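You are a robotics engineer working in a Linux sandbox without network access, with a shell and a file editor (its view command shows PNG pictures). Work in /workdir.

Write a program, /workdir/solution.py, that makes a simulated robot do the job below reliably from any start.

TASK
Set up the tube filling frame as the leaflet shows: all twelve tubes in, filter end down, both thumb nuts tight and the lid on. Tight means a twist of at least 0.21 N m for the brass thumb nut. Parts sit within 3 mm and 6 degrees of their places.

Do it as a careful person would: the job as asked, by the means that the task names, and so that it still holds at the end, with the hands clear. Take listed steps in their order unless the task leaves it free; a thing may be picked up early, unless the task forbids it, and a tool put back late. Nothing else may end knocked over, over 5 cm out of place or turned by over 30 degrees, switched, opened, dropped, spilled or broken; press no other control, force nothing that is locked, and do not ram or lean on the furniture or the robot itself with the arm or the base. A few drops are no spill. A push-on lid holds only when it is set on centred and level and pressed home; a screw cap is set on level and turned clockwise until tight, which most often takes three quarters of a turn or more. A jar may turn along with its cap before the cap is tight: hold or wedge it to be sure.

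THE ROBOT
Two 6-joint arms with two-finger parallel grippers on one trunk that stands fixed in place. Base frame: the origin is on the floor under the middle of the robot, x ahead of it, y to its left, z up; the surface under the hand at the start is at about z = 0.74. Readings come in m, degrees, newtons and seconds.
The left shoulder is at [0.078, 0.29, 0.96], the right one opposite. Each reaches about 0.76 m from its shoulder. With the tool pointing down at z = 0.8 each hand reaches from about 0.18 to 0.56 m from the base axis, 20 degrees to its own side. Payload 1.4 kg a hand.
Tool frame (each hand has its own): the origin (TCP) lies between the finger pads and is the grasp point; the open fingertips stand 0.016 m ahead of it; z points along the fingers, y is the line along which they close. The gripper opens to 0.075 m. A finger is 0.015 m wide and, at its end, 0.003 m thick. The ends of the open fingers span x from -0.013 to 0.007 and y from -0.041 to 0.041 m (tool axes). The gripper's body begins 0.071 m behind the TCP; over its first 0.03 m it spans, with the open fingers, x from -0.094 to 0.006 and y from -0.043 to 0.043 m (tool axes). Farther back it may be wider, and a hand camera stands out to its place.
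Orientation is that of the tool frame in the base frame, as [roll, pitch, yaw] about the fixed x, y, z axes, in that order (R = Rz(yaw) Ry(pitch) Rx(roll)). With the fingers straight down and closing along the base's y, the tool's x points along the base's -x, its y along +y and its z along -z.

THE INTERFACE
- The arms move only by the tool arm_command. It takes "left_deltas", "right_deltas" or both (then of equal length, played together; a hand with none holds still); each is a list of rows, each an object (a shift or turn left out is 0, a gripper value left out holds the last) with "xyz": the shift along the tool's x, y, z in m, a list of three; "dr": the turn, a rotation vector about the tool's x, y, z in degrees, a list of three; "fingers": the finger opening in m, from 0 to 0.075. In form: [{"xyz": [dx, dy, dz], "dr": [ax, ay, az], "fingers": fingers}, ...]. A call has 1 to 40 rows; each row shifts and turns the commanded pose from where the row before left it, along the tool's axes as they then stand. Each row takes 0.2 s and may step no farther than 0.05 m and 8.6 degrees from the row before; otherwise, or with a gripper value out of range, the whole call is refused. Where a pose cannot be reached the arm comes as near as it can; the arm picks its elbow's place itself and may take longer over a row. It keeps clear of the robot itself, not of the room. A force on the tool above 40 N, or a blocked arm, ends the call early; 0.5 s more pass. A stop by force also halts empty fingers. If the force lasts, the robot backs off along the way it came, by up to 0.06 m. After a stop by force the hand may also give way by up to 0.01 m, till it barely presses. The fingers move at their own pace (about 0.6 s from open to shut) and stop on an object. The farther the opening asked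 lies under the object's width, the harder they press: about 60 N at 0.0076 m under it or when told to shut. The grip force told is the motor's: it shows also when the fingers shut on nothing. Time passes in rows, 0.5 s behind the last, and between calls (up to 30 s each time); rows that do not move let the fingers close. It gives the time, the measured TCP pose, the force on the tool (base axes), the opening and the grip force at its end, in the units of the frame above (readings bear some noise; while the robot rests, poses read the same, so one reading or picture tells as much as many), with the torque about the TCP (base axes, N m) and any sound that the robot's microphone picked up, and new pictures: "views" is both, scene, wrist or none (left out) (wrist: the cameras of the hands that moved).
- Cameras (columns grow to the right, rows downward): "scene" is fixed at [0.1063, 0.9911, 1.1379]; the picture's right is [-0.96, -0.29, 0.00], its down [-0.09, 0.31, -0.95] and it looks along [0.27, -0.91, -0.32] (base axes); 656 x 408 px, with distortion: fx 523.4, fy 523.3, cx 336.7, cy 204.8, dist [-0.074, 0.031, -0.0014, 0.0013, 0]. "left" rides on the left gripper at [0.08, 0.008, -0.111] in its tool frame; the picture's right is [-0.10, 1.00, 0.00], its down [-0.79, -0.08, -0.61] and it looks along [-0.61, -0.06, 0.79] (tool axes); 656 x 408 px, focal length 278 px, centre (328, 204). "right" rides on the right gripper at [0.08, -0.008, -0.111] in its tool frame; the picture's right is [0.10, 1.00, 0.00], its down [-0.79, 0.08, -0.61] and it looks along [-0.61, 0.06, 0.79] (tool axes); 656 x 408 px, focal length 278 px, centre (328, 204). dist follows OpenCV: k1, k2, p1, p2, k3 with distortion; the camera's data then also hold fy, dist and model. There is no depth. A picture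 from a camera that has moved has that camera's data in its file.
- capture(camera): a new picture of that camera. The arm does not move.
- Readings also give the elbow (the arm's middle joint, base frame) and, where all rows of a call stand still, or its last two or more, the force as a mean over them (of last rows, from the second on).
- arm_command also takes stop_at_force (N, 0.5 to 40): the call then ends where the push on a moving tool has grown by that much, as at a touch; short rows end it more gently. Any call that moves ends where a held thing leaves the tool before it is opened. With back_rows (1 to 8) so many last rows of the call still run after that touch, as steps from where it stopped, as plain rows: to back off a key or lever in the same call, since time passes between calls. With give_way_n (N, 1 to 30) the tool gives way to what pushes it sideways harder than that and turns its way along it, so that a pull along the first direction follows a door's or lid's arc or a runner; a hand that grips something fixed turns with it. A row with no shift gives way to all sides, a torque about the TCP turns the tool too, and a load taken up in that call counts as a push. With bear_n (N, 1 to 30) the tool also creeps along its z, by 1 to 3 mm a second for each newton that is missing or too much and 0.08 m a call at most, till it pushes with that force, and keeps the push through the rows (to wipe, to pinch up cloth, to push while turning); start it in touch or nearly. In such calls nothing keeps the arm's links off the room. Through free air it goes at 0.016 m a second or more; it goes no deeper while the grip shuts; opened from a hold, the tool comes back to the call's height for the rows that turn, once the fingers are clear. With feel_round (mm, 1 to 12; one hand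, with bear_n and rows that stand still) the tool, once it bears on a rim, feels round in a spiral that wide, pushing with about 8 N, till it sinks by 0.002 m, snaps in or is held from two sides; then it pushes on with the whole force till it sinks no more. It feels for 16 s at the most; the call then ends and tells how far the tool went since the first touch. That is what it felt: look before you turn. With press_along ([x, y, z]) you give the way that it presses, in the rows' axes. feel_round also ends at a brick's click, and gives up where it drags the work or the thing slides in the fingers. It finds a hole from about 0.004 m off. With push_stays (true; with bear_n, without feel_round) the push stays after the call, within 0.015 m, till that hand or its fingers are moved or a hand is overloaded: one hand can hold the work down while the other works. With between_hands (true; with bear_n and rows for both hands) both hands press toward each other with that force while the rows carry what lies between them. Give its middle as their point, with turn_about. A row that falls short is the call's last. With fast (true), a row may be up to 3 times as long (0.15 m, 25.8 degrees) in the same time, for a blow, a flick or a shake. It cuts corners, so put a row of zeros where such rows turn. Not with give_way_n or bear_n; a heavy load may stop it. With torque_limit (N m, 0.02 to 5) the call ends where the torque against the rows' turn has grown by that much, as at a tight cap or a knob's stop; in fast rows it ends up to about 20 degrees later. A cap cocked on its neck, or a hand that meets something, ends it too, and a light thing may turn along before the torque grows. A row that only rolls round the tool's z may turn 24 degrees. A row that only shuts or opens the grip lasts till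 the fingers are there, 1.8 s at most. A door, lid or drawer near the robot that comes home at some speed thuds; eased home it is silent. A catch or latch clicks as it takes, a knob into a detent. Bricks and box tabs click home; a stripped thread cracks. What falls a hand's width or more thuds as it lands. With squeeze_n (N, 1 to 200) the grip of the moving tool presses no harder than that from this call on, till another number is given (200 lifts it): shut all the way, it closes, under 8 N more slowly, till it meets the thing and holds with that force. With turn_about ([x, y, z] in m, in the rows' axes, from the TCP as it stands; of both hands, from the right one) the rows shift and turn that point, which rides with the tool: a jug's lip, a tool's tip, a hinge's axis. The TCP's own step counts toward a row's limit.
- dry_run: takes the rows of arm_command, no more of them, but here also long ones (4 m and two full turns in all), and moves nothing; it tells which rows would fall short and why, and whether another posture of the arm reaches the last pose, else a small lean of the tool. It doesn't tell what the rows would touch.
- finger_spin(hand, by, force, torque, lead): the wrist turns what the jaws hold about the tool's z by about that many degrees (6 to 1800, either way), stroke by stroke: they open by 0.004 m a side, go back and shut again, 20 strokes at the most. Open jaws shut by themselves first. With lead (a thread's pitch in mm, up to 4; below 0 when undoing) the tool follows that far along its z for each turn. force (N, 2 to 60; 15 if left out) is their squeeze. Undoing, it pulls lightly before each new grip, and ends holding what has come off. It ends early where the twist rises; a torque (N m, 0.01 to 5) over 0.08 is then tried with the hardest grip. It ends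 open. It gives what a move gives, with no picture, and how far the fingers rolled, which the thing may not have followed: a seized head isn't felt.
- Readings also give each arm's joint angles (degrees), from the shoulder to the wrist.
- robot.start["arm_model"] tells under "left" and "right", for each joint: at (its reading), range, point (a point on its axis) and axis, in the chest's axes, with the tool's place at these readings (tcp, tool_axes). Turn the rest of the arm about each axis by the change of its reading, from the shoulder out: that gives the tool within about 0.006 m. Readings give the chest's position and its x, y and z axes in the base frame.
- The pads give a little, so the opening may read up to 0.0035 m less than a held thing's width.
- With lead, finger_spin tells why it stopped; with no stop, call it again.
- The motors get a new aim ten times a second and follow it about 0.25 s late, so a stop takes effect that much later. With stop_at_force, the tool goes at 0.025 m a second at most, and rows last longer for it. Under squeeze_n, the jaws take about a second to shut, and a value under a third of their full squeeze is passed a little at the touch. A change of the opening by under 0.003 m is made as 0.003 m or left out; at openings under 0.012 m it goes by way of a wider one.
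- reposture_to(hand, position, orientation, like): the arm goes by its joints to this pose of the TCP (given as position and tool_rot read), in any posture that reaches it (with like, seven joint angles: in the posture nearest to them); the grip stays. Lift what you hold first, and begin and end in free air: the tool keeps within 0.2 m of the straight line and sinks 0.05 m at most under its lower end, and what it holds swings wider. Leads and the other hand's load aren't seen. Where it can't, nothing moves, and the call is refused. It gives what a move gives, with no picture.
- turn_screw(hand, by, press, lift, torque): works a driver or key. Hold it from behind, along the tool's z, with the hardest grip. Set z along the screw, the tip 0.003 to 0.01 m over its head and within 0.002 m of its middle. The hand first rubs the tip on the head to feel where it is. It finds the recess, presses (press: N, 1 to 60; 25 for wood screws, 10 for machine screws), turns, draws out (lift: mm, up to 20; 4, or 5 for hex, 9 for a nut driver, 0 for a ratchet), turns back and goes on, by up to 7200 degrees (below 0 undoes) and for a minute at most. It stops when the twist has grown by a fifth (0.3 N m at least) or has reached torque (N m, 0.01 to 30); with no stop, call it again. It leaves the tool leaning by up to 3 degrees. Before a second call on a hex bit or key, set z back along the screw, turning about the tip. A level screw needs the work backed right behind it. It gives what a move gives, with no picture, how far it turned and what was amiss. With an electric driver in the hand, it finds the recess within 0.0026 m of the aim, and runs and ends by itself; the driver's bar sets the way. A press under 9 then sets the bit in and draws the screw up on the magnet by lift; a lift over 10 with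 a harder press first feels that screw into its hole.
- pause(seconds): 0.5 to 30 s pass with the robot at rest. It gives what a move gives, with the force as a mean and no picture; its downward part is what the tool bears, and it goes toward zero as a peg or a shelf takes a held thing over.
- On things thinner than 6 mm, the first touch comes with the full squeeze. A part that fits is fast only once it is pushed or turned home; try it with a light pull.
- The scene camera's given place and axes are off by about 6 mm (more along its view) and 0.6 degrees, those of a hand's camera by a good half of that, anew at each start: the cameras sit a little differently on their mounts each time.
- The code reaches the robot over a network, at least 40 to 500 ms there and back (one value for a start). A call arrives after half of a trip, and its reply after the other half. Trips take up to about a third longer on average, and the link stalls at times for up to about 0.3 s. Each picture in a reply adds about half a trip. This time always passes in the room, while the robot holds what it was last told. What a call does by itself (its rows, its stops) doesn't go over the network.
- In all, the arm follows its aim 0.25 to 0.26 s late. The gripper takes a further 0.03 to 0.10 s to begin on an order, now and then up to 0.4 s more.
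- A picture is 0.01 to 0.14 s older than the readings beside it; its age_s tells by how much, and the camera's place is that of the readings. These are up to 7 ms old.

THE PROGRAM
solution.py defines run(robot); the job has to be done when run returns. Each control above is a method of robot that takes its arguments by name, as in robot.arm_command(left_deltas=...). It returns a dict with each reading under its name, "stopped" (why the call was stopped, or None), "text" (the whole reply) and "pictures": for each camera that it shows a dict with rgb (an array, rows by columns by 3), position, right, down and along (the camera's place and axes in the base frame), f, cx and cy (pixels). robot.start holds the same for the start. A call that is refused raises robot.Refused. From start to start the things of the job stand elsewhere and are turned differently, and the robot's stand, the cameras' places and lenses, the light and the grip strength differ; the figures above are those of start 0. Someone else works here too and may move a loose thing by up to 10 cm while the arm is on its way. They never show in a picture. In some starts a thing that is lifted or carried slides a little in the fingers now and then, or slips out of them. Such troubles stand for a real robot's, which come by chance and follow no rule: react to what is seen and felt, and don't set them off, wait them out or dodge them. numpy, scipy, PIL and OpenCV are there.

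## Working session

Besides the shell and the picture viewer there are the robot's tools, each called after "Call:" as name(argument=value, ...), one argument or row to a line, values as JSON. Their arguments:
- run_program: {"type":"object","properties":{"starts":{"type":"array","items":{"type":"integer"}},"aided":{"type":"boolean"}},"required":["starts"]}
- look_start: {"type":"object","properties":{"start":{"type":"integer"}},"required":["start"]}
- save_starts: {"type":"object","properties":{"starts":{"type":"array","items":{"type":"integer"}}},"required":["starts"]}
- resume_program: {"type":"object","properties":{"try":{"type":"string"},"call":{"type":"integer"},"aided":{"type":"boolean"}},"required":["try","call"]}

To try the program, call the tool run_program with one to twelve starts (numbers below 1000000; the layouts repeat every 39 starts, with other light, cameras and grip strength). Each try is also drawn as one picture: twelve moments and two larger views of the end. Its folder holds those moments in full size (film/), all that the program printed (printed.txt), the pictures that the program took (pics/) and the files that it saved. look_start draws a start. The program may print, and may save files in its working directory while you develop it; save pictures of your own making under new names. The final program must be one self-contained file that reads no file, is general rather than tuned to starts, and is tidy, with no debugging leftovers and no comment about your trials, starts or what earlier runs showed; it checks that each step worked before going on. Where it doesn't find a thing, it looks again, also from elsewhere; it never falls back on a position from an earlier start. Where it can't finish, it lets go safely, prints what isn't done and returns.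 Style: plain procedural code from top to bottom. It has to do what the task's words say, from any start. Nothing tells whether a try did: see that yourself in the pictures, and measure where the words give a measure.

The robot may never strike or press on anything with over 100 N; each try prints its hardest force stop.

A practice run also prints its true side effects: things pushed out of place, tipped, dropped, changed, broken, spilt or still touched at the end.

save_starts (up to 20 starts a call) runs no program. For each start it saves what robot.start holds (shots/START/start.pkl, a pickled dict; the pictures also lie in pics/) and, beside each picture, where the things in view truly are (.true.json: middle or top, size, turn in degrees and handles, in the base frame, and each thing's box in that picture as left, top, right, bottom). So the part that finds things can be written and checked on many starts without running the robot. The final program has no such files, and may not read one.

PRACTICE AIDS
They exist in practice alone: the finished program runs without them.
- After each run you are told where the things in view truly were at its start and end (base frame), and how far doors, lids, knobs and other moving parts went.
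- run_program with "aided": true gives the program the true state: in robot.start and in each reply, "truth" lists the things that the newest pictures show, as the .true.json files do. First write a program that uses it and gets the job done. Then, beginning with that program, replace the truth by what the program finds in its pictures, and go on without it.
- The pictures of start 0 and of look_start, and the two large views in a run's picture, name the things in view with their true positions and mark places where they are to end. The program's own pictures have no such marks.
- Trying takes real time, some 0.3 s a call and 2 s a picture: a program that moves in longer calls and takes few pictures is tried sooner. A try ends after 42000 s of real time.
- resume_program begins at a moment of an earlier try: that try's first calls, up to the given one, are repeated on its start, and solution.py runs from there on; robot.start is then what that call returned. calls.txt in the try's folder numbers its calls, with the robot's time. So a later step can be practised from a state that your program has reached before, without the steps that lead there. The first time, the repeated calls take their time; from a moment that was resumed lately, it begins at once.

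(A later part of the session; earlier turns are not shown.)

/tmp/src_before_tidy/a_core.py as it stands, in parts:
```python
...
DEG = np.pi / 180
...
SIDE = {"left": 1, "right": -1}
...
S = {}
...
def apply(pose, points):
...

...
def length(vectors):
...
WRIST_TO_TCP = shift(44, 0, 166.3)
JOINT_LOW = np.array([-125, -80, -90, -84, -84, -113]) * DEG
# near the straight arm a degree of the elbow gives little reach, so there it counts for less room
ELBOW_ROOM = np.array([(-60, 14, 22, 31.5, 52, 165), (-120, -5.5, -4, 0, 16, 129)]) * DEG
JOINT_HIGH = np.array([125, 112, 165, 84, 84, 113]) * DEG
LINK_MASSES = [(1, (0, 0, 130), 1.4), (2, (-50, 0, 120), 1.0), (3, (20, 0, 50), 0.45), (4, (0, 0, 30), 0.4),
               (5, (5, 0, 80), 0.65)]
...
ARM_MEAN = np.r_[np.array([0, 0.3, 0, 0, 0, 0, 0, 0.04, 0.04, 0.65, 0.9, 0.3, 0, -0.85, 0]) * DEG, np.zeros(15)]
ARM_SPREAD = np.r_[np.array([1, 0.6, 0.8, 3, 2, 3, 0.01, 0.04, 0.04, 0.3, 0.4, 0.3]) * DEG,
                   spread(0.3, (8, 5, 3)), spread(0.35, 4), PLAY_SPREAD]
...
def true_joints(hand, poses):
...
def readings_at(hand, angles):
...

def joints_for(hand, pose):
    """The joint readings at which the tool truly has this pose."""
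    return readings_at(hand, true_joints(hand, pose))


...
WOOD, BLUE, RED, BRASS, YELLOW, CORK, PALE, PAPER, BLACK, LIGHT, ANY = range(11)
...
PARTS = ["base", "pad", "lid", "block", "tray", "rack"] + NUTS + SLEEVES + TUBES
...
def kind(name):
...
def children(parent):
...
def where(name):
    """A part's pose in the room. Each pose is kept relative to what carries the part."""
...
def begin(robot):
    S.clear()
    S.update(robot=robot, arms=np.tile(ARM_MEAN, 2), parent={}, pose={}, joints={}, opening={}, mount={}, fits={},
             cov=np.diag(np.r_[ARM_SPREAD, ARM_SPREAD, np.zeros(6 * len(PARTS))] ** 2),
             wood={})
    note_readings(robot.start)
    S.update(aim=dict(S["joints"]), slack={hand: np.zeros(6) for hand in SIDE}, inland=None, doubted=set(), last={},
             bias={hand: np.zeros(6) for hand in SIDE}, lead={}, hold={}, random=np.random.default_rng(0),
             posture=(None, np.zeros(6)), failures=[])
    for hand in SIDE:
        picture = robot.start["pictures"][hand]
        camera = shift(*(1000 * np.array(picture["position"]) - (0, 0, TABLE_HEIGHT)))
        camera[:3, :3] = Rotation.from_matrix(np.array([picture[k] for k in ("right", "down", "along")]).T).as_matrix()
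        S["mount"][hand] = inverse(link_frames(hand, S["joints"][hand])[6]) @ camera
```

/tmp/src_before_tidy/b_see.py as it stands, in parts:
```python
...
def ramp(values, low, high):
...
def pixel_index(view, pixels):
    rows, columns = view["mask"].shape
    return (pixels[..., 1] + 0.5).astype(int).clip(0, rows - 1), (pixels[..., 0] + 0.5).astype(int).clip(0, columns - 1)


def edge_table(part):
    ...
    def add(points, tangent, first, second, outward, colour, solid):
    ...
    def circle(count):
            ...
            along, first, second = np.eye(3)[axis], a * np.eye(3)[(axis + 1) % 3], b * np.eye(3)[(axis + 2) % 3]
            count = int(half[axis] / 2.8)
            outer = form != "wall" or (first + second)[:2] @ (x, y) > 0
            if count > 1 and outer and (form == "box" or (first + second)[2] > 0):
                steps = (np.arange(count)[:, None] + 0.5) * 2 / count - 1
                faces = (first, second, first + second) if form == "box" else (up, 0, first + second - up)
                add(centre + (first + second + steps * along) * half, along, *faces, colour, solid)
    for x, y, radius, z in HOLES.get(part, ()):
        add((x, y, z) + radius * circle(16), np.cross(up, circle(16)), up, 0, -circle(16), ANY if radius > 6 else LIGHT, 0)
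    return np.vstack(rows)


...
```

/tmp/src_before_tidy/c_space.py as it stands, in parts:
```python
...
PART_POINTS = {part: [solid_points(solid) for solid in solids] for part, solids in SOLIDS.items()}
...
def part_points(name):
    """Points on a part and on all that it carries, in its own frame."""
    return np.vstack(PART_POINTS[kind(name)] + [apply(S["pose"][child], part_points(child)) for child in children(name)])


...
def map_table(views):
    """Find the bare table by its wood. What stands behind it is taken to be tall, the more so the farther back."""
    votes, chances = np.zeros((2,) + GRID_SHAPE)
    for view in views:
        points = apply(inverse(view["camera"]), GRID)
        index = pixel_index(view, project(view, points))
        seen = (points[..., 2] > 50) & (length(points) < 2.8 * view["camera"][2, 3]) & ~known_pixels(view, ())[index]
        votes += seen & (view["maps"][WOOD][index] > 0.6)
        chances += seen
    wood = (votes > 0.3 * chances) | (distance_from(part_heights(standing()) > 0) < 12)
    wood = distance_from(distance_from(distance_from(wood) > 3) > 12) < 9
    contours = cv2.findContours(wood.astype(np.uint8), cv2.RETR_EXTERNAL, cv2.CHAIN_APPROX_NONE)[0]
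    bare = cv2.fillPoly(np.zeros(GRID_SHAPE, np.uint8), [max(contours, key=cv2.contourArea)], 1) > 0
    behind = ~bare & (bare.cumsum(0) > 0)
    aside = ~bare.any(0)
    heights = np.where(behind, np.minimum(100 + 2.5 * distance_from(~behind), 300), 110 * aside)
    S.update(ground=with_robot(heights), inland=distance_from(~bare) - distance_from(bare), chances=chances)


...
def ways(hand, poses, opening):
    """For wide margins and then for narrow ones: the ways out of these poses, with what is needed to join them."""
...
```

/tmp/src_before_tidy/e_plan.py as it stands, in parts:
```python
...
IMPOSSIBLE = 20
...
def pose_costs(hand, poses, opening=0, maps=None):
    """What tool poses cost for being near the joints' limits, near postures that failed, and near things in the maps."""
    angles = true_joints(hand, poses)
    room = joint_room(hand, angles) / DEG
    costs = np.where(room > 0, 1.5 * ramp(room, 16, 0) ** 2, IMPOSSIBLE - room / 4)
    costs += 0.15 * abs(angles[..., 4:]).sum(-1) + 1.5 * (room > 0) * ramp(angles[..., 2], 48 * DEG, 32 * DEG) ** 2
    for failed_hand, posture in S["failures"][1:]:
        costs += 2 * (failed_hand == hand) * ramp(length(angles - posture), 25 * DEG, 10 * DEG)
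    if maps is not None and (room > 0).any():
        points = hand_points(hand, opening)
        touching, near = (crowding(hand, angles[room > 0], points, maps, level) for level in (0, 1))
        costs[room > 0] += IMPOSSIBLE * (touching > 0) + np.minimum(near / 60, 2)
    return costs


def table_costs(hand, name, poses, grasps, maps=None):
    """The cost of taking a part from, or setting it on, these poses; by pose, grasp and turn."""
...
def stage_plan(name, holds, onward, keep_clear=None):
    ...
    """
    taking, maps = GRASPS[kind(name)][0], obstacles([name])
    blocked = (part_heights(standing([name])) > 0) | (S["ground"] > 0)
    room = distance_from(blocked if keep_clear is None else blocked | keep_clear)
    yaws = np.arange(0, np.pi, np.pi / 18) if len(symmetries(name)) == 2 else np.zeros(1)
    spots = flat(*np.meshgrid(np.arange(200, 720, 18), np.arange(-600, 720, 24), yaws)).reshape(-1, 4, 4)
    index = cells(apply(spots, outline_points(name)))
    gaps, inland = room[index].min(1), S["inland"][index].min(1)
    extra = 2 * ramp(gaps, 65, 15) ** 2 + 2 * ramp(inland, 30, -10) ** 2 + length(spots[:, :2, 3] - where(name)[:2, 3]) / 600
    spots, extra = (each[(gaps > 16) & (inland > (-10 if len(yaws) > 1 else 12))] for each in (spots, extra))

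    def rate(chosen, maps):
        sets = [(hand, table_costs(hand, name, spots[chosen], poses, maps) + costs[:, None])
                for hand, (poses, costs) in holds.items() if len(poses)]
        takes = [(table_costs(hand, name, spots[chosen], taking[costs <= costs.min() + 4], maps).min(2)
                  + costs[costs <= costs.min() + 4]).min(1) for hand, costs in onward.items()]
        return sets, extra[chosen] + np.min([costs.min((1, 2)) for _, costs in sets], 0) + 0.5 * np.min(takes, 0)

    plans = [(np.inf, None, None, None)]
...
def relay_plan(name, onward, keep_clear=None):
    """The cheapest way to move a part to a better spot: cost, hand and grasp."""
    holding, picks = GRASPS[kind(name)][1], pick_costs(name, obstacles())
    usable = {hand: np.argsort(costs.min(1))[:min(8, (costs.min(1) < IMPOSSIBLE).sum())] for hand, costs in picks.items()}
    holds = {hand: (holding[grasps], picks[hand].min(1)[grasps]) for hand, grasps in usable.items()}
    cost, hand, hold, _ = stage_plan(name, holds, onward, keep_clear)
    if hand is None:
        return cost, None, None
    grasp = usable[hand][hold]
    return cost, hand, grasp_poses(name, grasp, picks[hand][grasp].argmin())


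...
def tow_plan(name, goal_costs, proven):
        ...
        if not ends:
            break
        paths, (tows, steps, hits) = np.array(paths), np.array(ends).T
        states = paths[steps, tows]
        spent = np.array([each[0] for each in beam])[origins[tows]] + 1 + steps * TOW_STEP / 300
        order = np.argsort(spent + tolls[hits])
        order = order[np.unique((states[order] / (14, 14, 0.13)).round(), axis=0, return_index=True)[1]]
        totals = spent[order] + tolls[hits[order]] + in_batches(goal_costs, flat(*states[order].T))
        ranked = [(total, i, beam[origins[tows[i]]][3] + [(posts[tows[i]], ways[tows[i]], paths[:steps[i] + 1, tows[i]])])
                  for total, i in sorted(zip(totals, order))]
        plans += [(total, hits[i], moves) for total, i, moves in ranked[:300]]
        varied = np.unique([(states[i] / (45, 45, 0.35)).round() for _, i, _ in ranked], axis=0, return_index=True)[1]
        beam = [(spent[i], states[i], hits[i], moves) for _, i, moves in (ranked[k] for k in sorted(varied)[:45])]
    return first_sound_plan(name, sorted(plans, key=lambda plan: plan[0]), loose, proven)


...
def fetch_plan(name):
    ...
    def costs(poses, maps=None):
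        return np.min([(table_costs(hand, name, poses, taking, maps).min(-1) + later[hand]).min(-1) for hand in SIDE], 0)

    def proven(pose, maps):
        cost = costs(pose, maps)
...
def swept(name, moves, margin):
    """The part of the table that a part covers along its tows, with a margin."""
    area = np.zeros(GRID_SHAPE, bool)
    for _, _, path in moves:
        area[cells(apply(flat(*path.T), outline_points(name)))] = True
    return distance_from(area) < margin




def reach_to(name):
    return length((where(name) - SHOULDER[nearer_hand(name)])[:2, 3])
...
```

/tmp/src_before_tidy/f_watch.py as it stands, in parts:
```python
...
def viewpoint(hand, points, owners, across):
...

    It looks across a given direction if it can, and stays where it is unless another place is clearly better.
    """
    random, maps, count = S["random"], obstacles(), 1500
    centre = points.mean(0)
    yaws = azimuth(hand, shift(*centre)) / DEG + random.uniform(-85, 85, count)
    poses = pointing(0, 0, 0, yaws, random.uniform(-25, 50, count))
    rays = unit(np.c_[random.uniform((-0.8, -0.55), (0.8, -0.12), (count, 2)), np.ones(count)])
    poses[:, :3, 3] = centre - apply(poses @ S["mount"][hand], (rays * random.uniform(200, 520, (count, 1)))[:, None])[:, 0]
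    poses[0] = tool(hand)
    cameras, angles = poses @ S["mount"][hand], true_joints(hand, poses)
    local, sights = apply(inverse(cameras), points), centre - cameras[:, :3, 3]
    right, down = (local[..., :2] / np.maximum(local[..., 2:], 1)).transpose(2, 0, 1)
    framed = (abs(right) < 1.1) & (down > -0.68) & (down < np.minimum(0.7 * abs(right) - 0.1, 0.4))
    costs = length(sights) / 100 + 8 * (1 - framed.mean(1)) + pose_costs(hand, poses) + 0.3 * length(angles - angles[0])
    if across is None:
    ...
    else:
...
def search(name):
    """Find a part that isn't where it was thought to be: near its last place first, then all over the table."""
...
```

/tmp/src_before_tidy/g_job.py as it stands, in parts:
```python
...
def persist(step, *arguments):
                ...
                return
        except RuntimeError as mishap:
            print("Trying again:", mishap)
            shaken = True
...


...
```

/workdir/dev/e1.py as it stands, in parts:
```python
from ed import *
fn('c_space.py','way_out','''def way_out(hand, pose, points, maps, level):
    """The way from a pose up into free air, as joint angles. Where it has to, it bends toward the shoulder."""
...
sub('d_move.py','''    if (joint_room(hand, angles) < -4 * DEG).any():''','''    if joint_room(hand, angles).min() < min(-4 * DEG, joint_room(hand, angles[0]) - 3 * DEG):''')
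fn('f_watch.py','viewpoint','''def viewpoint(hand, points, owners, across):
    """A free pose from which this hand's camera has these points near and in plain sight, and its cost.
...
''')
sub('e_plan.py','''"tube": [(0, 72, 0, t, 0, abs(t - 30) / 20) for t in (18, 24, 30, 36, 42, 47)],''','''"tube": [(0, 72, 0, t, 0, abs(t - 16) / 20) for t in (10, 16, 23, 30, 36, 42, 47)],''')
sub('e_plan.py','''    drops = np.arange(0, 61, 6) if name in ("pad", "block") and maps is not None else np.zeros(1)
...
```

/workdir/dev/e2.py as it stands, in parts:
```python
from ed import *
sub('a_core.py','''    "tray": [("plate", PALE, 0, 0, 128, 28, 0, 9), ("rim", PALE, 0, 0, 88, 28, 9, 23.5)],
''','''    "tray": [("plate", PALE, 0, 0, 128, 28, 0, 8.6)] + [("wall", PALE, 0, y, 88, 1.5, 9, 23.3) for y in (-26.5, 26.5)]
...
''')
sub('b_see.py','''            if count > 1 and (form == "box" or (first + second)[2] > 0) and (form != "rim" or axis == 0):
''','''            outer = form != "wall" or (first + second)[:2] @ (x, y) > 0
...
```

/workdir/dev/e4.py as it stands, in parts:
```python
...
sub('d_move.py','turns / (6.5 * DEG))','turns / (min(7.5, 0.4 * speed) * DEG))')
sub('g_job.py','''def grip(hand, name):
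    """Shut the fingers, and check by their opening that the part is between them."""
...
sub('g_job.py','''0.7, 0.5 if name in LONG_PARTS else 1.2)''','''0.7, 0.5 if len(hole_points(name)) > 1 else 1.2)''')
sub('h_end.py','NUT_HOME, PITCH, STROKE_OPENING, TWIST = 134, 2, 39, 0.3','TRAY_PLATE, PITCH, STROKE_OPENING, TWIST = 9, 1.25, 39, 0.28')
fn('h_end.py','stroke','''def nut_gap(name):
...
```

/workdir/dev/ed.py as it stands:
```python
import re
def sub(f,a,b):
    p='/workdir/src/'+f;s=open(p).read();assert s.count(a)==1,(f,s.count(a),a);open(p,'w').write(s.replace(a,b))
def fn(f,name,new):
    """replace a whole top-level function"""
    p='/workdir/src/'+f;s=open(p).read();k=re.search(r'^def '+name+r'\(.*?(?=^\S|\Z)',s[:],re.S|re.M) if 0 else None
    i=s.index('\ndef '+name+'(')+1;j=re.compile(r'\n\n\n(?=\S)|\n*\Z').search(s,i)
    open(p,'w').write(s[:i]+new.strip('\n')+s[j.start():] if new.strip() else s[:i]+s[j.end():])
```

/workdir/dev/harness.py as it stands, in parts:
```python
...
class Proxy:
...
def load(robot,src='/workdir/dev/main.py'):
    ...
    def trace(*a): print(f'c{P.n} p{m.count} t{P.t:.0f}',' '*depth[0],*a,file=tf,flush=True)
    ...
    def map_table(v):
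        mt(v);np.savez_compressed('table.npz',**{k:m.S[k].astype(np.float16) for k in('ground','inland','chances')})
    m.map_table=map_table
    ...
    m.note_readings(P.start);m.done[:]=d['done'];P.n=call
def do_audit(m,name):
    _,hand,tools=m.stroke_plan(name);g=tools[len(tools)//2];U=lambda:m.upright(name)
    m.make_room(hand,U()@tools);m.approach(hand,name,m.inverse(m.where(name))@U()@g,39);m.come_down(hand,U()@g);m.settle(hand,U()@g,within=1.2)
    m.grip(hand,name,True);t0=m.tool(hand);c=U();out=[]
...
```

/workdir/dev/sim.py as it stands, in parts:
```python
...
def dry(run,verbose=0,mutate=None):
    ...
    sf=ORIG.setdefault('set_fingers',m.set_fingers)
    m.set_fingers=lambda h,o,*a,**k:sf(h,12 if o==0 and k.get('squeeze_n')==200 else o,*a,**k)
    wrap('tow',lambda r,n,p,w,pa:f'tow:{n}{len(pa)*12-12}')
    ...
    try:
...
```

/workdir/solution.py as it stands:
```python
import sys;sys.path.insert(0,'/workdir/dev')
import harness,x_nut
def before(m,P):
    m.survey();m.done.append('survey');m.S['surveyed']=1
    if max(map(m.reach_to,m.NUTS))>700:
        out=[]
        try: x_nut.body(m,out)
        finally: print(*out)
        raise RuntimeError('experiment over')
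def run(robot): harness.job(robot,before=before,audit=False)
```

```bash
cd /workdir/dev; export PYTHONPATH=.:$PYTHONPATH; python3 - <<'E'
from ed import *
fn('a_core.py','wrap','')
fn('a_core.py','joints_for','')
sub('a_core.py','''    S.update(robot=robot, arms=np.tile(ARM_MEAN, 2), parent={}, pose={}, joints={}, opening={}, mount={}, fits={},
             cov=np.diag(np.r_[ARM_SPREAD, ARM_SPREAD, np.zeros(6 * len(PARTS))] ** 2),
             wood={})''','''    S.update(robot=robot, arms=np.tile(ARM_MEAN, 2), parent={}, pose={}, joints={}, opening={}, mount={}, fits={},
             wood={}, cov=np.diag(np.r_[ARM_SPREAD, ARM_SPREAD, np.zeros(6 * len(PARTS))] ** 2))''')
sub('a_core.py','''JOINT_LOW = np.array([-125, -80, -90, -84, -84, -113]) * DEG
# near the straight arm a degree of the elbow gives little reach, so there it counts for less room
ELBOW_ROOM = np.array([(-60, 14, 22, 31.5, 52, 165), (-120, -5.5, -4, 0, 16, 129)]) * DEG
JOINT_HIGH = np.array([125, 112, 165, 84, 84, 113]) * DEG
''','''JOINT_LOW = np.array([-125, -80, -90, -84, -84, -113]) * DEG
JOINT_HIGH = np.array([125, 112, 165, 84, 84, 113]) * DEG
# near the straight arm a degree of the elbow gives little reach, so there it counts for less room
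ELBOW_ROOM = np.array([(-60, 14, 22, 31.5, 52, 165), (-120, -5.5, -4, 0, 16, 129)]) * DEG
''')
sub('b_see.py','''    return (pixels[..., 1] + 0.5).astype(int).clip(0, rows - 1), (pixels[..., 0] + 0.5).astype(int).clip(0, columns - 1)''',
'''    index = (pixels + 0.5).astype(int)
    return index[..., 1].clip(0, rows - 1), index[..., 0].clip(0, columns - 1)''') if False else None
sub('b_see.py','''        add((x, y, z) + radius * circle(16), np.cross(up, circle(16)), up, 0, -circle(16), ANY if radius > 6 else LIGHT, 0)''',
'''        rim = circle(16)
        add((x, y, z) + radius * rim, np.cross(up, rim), up, 0, -rim, ANY if radius > 6 else LIGHT, 0)''')
sub('c_space.py','''    return np.vstack(PART_POINTS[kind(name)] + [apply(S["pose"][child], part_points(child)) for child in children(name)])''',
'''    carried = [apply(S["pose"][child], part_points(child)) for child in children(name)]
    return np.vstack(PART_POINTS[kind(name)] + carried)''')
sub('c_space.py',', chances=chances)',')')
sub('e_plan.py','''"""What tool poses cost for being near the joints' limits, near postures that failed, and near things in the maps."""''',
'''"""What tool poses cost for being near the joints' limits, postures that have failed, and things in the maps."""''')
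sub('e_plan.py','''    extra = 2 * ramp(gaps, 65, 15) ** 2 + 2 * ramp(inland, 30, -10) ** 2 + length(spots[:, :2, 3] - where(name)[:2, 3]) / 600
''','''    extra = 2 * ramp(gaps, 65, 15) ** 2 + 2 * ramp(inland, 30, -10) ** 2
    extra = extra + length(spots[:, :2, 3] - where(name)[:2, 3]) / 600
''')
sub('e_plan.py','''    usable = {hand: np.argsort(costs.min(1))[:min(8, (costs.min(1) < IMPOSSIBLE).sum())] for hand, costs in picks.items()}
''','''    usable = {hand: np.argsort(costs.min(1))[:min(8, (costs.min(1) < IMPOSSIBLE).sum())]
              for hand, costs in picks.items()}
''')
sub('e_plan.py','''        ranked = [(total, i, beam[origins[tows[i]]][3] + [(posts[tows[i]], ways[tows[i]], paths[:steps[i] + 1, tows[i]])])
                  for total, i in sorted(zip(totals, order))]
''','''        ranked = [(total, i, beam[origins[k]][3] + [(posts[k], ways[k], paths[:steps[i] + 1, k])])
                  for total, i, k in sorted(zip(totals, order, tows[order]))]
''')
sub('e_plan.py','''        return np.min([(table_costs(hand, name, poses, taking, maps).min(-1) + later[hand]).min(-1) for hand in SIDE], 0)
''','''        return np.min([(table_costs(hand, name, poses, taking, maps).min(-1) + later[hand]).min(-1)
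                       for hand in SIDE], 0)
''')
sub('e_plan.py','''< margin




def reach_to''','''< margin


def reach_to''')
sub('f_watch.py','''    poses[:, :3, 3] = centre - apply(poses @ S["mount"][hand], (rays * random.uniform(200, 520, (count, 1)))[:, None])[:, 0]
''','''    rays *= random.uniform(200, 520, (count, 1))
    poses[:, :3, 3] = centre - apply(poses @ S["mount"][hand], rays[:, None])[:, 0]
''')
E
cat > build.py <<'E'
import glob
src='\n\n\n'.join(open(f).read().strip() for f in sorted(glob.glob('/workdir/src/[a-z]_*.py')))+'\n'
open('/workdir/dev/main.py','w').write(src)
E
sed -i "s/for k in('ground','inland','chances')})/for k in('ground','inland')})/" harness.py
python3 - <<'E'
p='/workdir/dev/harness.py';s=open(p).read()
s=s.replace("def do_audit(m,name):\n","def do_audit(m,name):\n    m.wrap=lambda a:(a+np.pi)%(2*np.pi)-np.pi;m.joints_for=lambda h,p:m.readings_at(h,m.true_joints(h,p))\n")
open(p,'w').write(s)
E
python3 -c "import build"; awk 'length>120{print FILENAME":"FNR": "length}' main.py; grep -n -B3 -A3 "^# ------" main.py | head -150 | cut -c1-70; wc main.py
```

```text
15-OTHER = {"left": "right", "right": "left"}
16-S = {}
17-
18:# ---------------------------------------------------------------- 
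19-
20-
21-def shift(x=0.0, y=0.0, z=0.0):
--
85-    return np.r_[np.broadcast_to(turns, 3) * DEG, np.broadcast_to(s
86-
87-
88:# ---------------------------------------------------------------- 
89-
90-SHOULDER = {hand: shift(60, 300 * side, 220) for hand, side in SIDE
91-LINKS = (shift(), shift(20), shift(0, 0, 264), shift(-60, 0, 245), 
--
194-    return joints - errors[SAG] * weight_torques(hand, joints)
195-
196-
197:# ----------------------------------------------------------------
198-
199-WOOD, BLUE, RED, BRASS, YELLOW, CORK, PALE, PAPER, BLACK, LIGHT, A
200-POSTS = (-112, 112)
--
333-        S["mount"][hand] = inverse(link_frames(hand, S["joints"][h
334-
335-
336:# ----------------------------------------------------------------
337-
338-# z, front edge, back edge and thickness of a finger
339-FINGER = np.array([(16, 7, -5, 1.4), (-12, 8, -32, 5.9), (-20, 8, 
--
364-    return np.stack([apply(frames[link], centre) for link, centre,
365-
366-
367:# ----------------------------------------------------------------
368-
369-
370-def ramp(values, low, high):
--
838-    return best[0]
839-
840-
841:# ----------------------------------------------------------------
842-
843-CELL, GRID_CORNER, GRID_SHAPE = 2.0, np.array([-100.0, -800.0]), (
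844-GRID = np.dstack([*(GRID_CORNER[:, None, None] + CELL * np.indices
--
1063-    raise RuntimeError(f"no free way for the {hand} hand")
1064-
1065-
1066:# ---------------------------------------------------------------
1067-
1068-FRICTION = np.array([0.03, 0.22, 0.1, 0.4, 0.36, 0.45]) * DEG
1069-STIFFNESS = np.array([80, 80, 80, 10, 10, 10])
--
1235-        travel(hand, goal)
1236-
1237-
1238:# ---------------------------------------------------------------
1239-
1240-# x, y, z, yaw, tilt and lean of the left hand; the right one mir
1241-SURVEY = ((290, 130, 245, -5, 0, 0), (440, 110, 215, -20, 18, 0),
--
1292-        pin_room(name)
1293-
1294-
1295:# ---------------------------------------------------------------
1296-
1297-IMPOSSIBLE = 20
1298-WIDTH = {"base": 8, "pad": 56, "block": 56, "tray": 56, "tube": 8
--
1522-    return min(plans, key=lambda plan: plan[0])
1523-
1524-
1525:# ---------------------------------------------------------------
1526-
1527-# the height of a post's top, or of the mouth of a post hole
1528-TOW_HEIGHT = {"base": POST_TOP, "pad": 8, "block": 30, "tray": 9}
--
1711-    return gaps < 50, sorted((other for other in loose if gaps[pa
1712-
1713-
1714:# ---------------------------------------------------------------
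1715-
1716-SURE = 0.6
1717-TABLE_MIDDLE = np.array([480.0, 50, 0])
--
1879-            locate(name)
1880-
1881-
1882:# ---------------------------------------------------------------
1883-
1884-SQUEEZE = {"base": 200, "pad": 200, "block": 200, "tray": 200, "t
1885-
--
2246-    return min((name for name in TUBES if not seated(name)), key=
2247-
2248-
2249:# ---------------------------------------------------------------
2250-
2251-TRAY_PLATE, PITCH, STROKE_OPENING = 9, 1.25, 39
2252-# torques in N m, as read: of a nut that is down, and the most th
  2385  14959 113921 main.py
```

```bash
cd /workdir/runs; for r in $(ls | grep -E "^0(2[6-9]|3|4)"); do [ -f $r/trace.txt ] && awk -v r=$r '/ grip /{n++; last=$0} /left the tool/ && /!/{split(last,a," "); printf "%s grip#%d %s %s | ", r, n, a[6], a[7]; f=1} END{if(f)print ""}' $r/trace.txt; done; grep -l LOST */trace.txt; cat /tmp/sv_a.txt /tmp/sv_b.txt
```

```text
027_start80 grip#9 open 52.9 | 
029_start0 grip#5 open 52.6 | 
029_start9 grip#6 open 7.6 | 
031_start23 grip#51 open 27.3 | 031_start23 grip#63 open 27.2 | 
035_start202 grip#8 open 52.6 | 
036_start198 grip#2 open 19.1 | 
037_start215 grip#44 open 28.5 | 
037_start232 grip#14 open 55.9 | 
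039_start221 grip#2 open 27.2 | 
039_start226 grip#25 -8.5 z | 
040_start204 grip#108 open 19.1 | 
041_start218 grip#4 open 55.9 | 
041_start219 grip#44 open 27.3 | 
041_start223 grip#8 open 52.7 | 041_start223 grip#46 open 27.3 | 
043_start449 grip#2 open 19.1 | 
045_start250 grip#106 open 19.0 | 
045_start256 grip#18 open 52.6 | 
036_start199/trace.txt
039_start226/trace.txt
195 1,1,1 missing [] worst 1 tray
196 1,1,1 missing [] worst 1 block
197 1,1,1 missing [] worst 0 tray
200 1,1,1 missing [] worst 5 pad
201 1,1,1 missing [] worst 0 sleeve 1
203 1,1,1 missing [] worst 5 tray
204 1,1,1 missing [] worst 2 pad
206 1,1,1 missing [] worst 3 pad
214 .8,1,1.2 missing [] worst 10 lid
215 .8,1,1.2 missing [] worst 7 pad
216 .8,1,1.2 missing [] worst 0 pad
218 .8,1,1.2 missing [] worst 0 nut 2
219 .8,1,1.2 missing [] worst 1 nut 1
222 .8,1,1.2 missing [] worst 0 sleeve 2
214 1.2,1,.8 missing [] worst 11 lid
```

```bash
cd /workdir/runs; python3 - <<'E'
import glob,re
tot=0;tubes=0
for f in sorted(glob.glob('0[234]*/trace.txt')):
    L=open(f).read().split('\n');picks=[];out=[]
    for l in L:
        k=re.search(r' pick (left|right) (\w+)',l)
        if k: picks.append(k.group(2))
        if 'left the tool' in l and ' ! ' in l: out.append(f'#{len(picks)} {picks[-1] if picks else ""} [{l.split()[0]} {l.split()[2]}]')
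        if 'slipped out' in l and 'RAISE' in l: out.append(f'S#{len(picks)} {picks[-1] if picks else ""}')
        if 'LOST' in l: out.append('LOST '+l[-8:])
    if f>'029':
        tot+=sum(p!='tube' for p in picks);tubes+=picks.count('tube')
    if out: print(f[:-10],picks.count('tube'),out)
print(tot,tubes)
E
```

```text
024_start23 4 ['#2 block [c66 t155]']
027_start80 0 ['#5 pad [c104 t299]']
029_start0 1 ['#1 pad [c39 t130]']
029_start9 0 ['#2 block [c50 t176]']
031_start23 0 ['#5 nut [c272 t781]', '#5 nut [c292 t875]']
035_start202 2 ['#2 pad [c91 t222]']
036_start198 2 ['#1 lid [c26 t104]']
036_start199 0 ['LOST T tube 1', 'LOST T tube 2', 'LOST T tube 3', 'LOST T tube 4', 'LOST T tube 5', 'LOST T tube 6', 'LOST T tube 7', 'LOST T tube 8', 'LOST T tube 9', 'LOST  tube 10', 'LOST  tube 11', 'LOST  tube 12']
037_start215 12 ['#19 nut [c729 t1391]']
037_start232 12 ['#4 block [c180 t406]']
039_start221 0 ['#1 nut [c24 t98]']
039_start226 0 ['#1 nut [c103 t270]', 'LOST .4, 0.5]']
040_start204 12 ['#21 lid [c793 t1972]']
041_start218 12 ['#2 block [c49 t156]']
041_start219 12 ['#21 nut [c538 t1060]']
041_start223 12 ['#1 pad [c92 t239]', '#20 nut [c653 t1192]']
043_start449 0 ['#1 lid [c23 t92]']
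045_start250 12 ['#21 lid [c704 t1733]']
045_start256 13 ['#5 pad [c181 t479]']
562 580
```

```bash
cd /workdir/dev; export PYTHONPATH=.:$PYTHONPATH; python3 - <<'E'
from ed import *
sub('g_job.py','''SQUEEZE = {"base": 200,''','''MISHAPS = (RuntimeError, LookupError, ValueError)
SQUEEZE = {"base": 200,''')
sub('g_job.py','''        except RuntimeError as mishap:
            print("Trying again:", mishap)''','''        except MISHAPS as mishap:
            print("Trying again:", mishap)''')
sub('h_end.py','''    except RuntimeError as mishap:
        print("Giving up:"''','''    except MISHAPS as mishap:
        print("Giving up:"''')
sub('h_end.py','''        except RuntimeError as mishap:
            print(f"The {hand}''','''        except MISHAPS as mishap:
            print(f"The {hand}''')
E
python3 -c "import build"; timeout 570 python3 sim.py 045_start241 042_start254 045_start268 045_start237 045_start270 040_start196 2>&1 | cut -c1-330
```

```text
045_start241 33s 263M 446c tow:base96 tow:base48 st8.4 stage:lblock tow:pad216 l:pad(drop22) l:block(drop28) l:sleeve 1 r:sleeve 2 tow:tray192 r:tray r:nut 1 r:nut 2 r40 r25 r:lid
042_start254 49s 270M 461c stage:lblock stage:rsleeve 2 tow:base120 tow:base144 stage:rnut 1 tow:base144 tow:base24 st3.3 tow:pad192 l:pad(drop17) l:block(drop17) r:sleeve 1 l:sleeve 2 tow:tray72 r:tray r:nut 1 stage:rlid RETRY(the fingers have missed the nut's rim) RETRY(the fingers have missed the nut's rim) RETRY(the fingers 
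045_start268 30s 279M 415c tow:base48 tow:base120 st2.4 tow:pad96 l:pad(drop17) l:block l:sleeve 1 stage:rtray r:sleeve 2 r:tray l:nut 1 l:nut 2 l40 l40 r:lid
045_start237 32s 279M 426c stage:rlid stage:lsleeve 1 tow:base192 st2.7 tow:pad120 l:pad(drop29) l:block r:sleeve 1 r:sleeve 2 r:tray r:nut 1 r:nut 2 r40 l31 r:lid
045_start270 49s 280M 457c stage:rsleeve 2 tow:base120 tow:base48 st9.1 tow:pad120 tow:pad168 r:pad(drop47) l:block(drop47) r:sleeve 1 r:sleeve 2 tow:tray240 r:tray r:nut 1 r:nut 2 r40 l35 r:lid
040_start196 23s 282M 385c tow:base96 st2.1 tow:pad96 l:pad(drop5) l:block r:sleeve 1 r:sleeve 2 r:tray l:nut 1 r:nut 2 l40 l37 l:lid
```

```bash
cd /workdir/dev; export PYTHONPATH=.:$PYTHONPATH; sed -i "s/k.get('squeeze_n')==200 else o/k.get('squeeze_n')==20 else o/" sim.py; timeout 300 python3 sim.py 042_start254 045_start722 2>&1 | cut -c1-400; cp main.py ../solution.py; cp main.py /workdir/dev/final_046.py; cat /tmp/sv_a.txt /tmp/sv_b.txt | awk '{print $1,$2,$4,$6,$7}' | tr '\n' ';'
```

```text
042_start254 37s 267M 515c stage:lblock stage:rsleeve 2 tow:base120 tow:base144 stage:rnut 1 tow:base144 tow:base24 st3.3 tow:pad192 l:pad(drop17) l:block(drop17) r:sleeve 1 l:sleeve 2 tow:tray72 r:tray r:nut 1 stage:rlid draw619 r:nut 2 r40 l40 r:lid
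/workdir/dev/main.py:858: RuntimeWarning: overflow encountered in multiply
  return CELL * cv2.distanceTransform((~mask).astype(np.uint8), cv2.DIST_L2, 5)
045_start722 27s 285M 33c RETRY('mask') stage:rnut 2 stage:rsleeve 2 RETRY(the way of the base can't be cleared) RETRY(the way of the base can't be cleared) RETRY(the way of the base can't be cleared) RETRY(the way of the base can't be cleared) RETRY(the way of the base can't be cleared) FAIL  the way of the base can't be cleared
195 1,1,1 [] 1 tray;196 1,1,1 [] 1 block;197 1,1,1 [] 0 tray;200 1,1,1 [] 5 pad;201 1,1,1 [] 0 sleeve;203 1,1,1 [] 5 tray;204 1,1,1 [] 2 pad;206 1,1,1 [] 3 pad;208 1,1,1 [] 1 tray;210 1,1,1 [] 0 pad;212 1,1,1 [] 0 pad;213 1,1,1 [] 2 pad;214 1,1,1 [] 17 sleeve;215 1,1,1 [] 8 pad;216 1,1,1 [] 0 tray;218 1,1,1 [] 0 tray;219 1,1,1 [] 3 pad;222 1,1,1 [] 2 pad;223 1,1,1 [] 2 tray;225 1,1,1 [] 2 tray;227 1,1,1 [] 0 pad;229 1,1,1 [] 3 pad;231 1,1,1 [] 2 tray;233 1,1,1 [] 9 pad;449 1,1,1 [] 0 pad;214 .8,1,1.2 [] 10 lid;215 .8,1,1.2 [] 7 pad;216 .8,1,1.2 [] 0 pad;218 .8,1,1.2 [] 0 nut;219 .8,1,1.2 [] 1 nut;222 .8,1,1.2 [] 0 sleeve;214 1.2,1,.8 [] 11 lid;215 1.2,1,.8 [] 8 pad;216 1.2,1,.8 [] 1 tray;218 1.2,1,.8 [] 0 tray;219 1.2,1,.8 [] 0 nut;222 1.2,1,.8 [] 1 tray;214 1,.85,1 [] 9 lid;215 1,.85,1 [] 8 pad;216 1,.85,1 [] 0 pad;218 1,.85,1 [] 1 pad;219 1,.85,1 [] 0 nut;222 1,.85,1 [] 1 pad;214 .9,1.1,.9 [] 13 lid;215 .9,1.1,.9 [] 8 pad;216 .9,1.1,.9 [] 0 nut;218 .9,1.1,.9 [] 0 nut;219 .9,1.1,.9 [] 0 pad;222 .9,1.1,.9 [] 0 pad;214 .65,.65,.65 [] 11 lid;
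```

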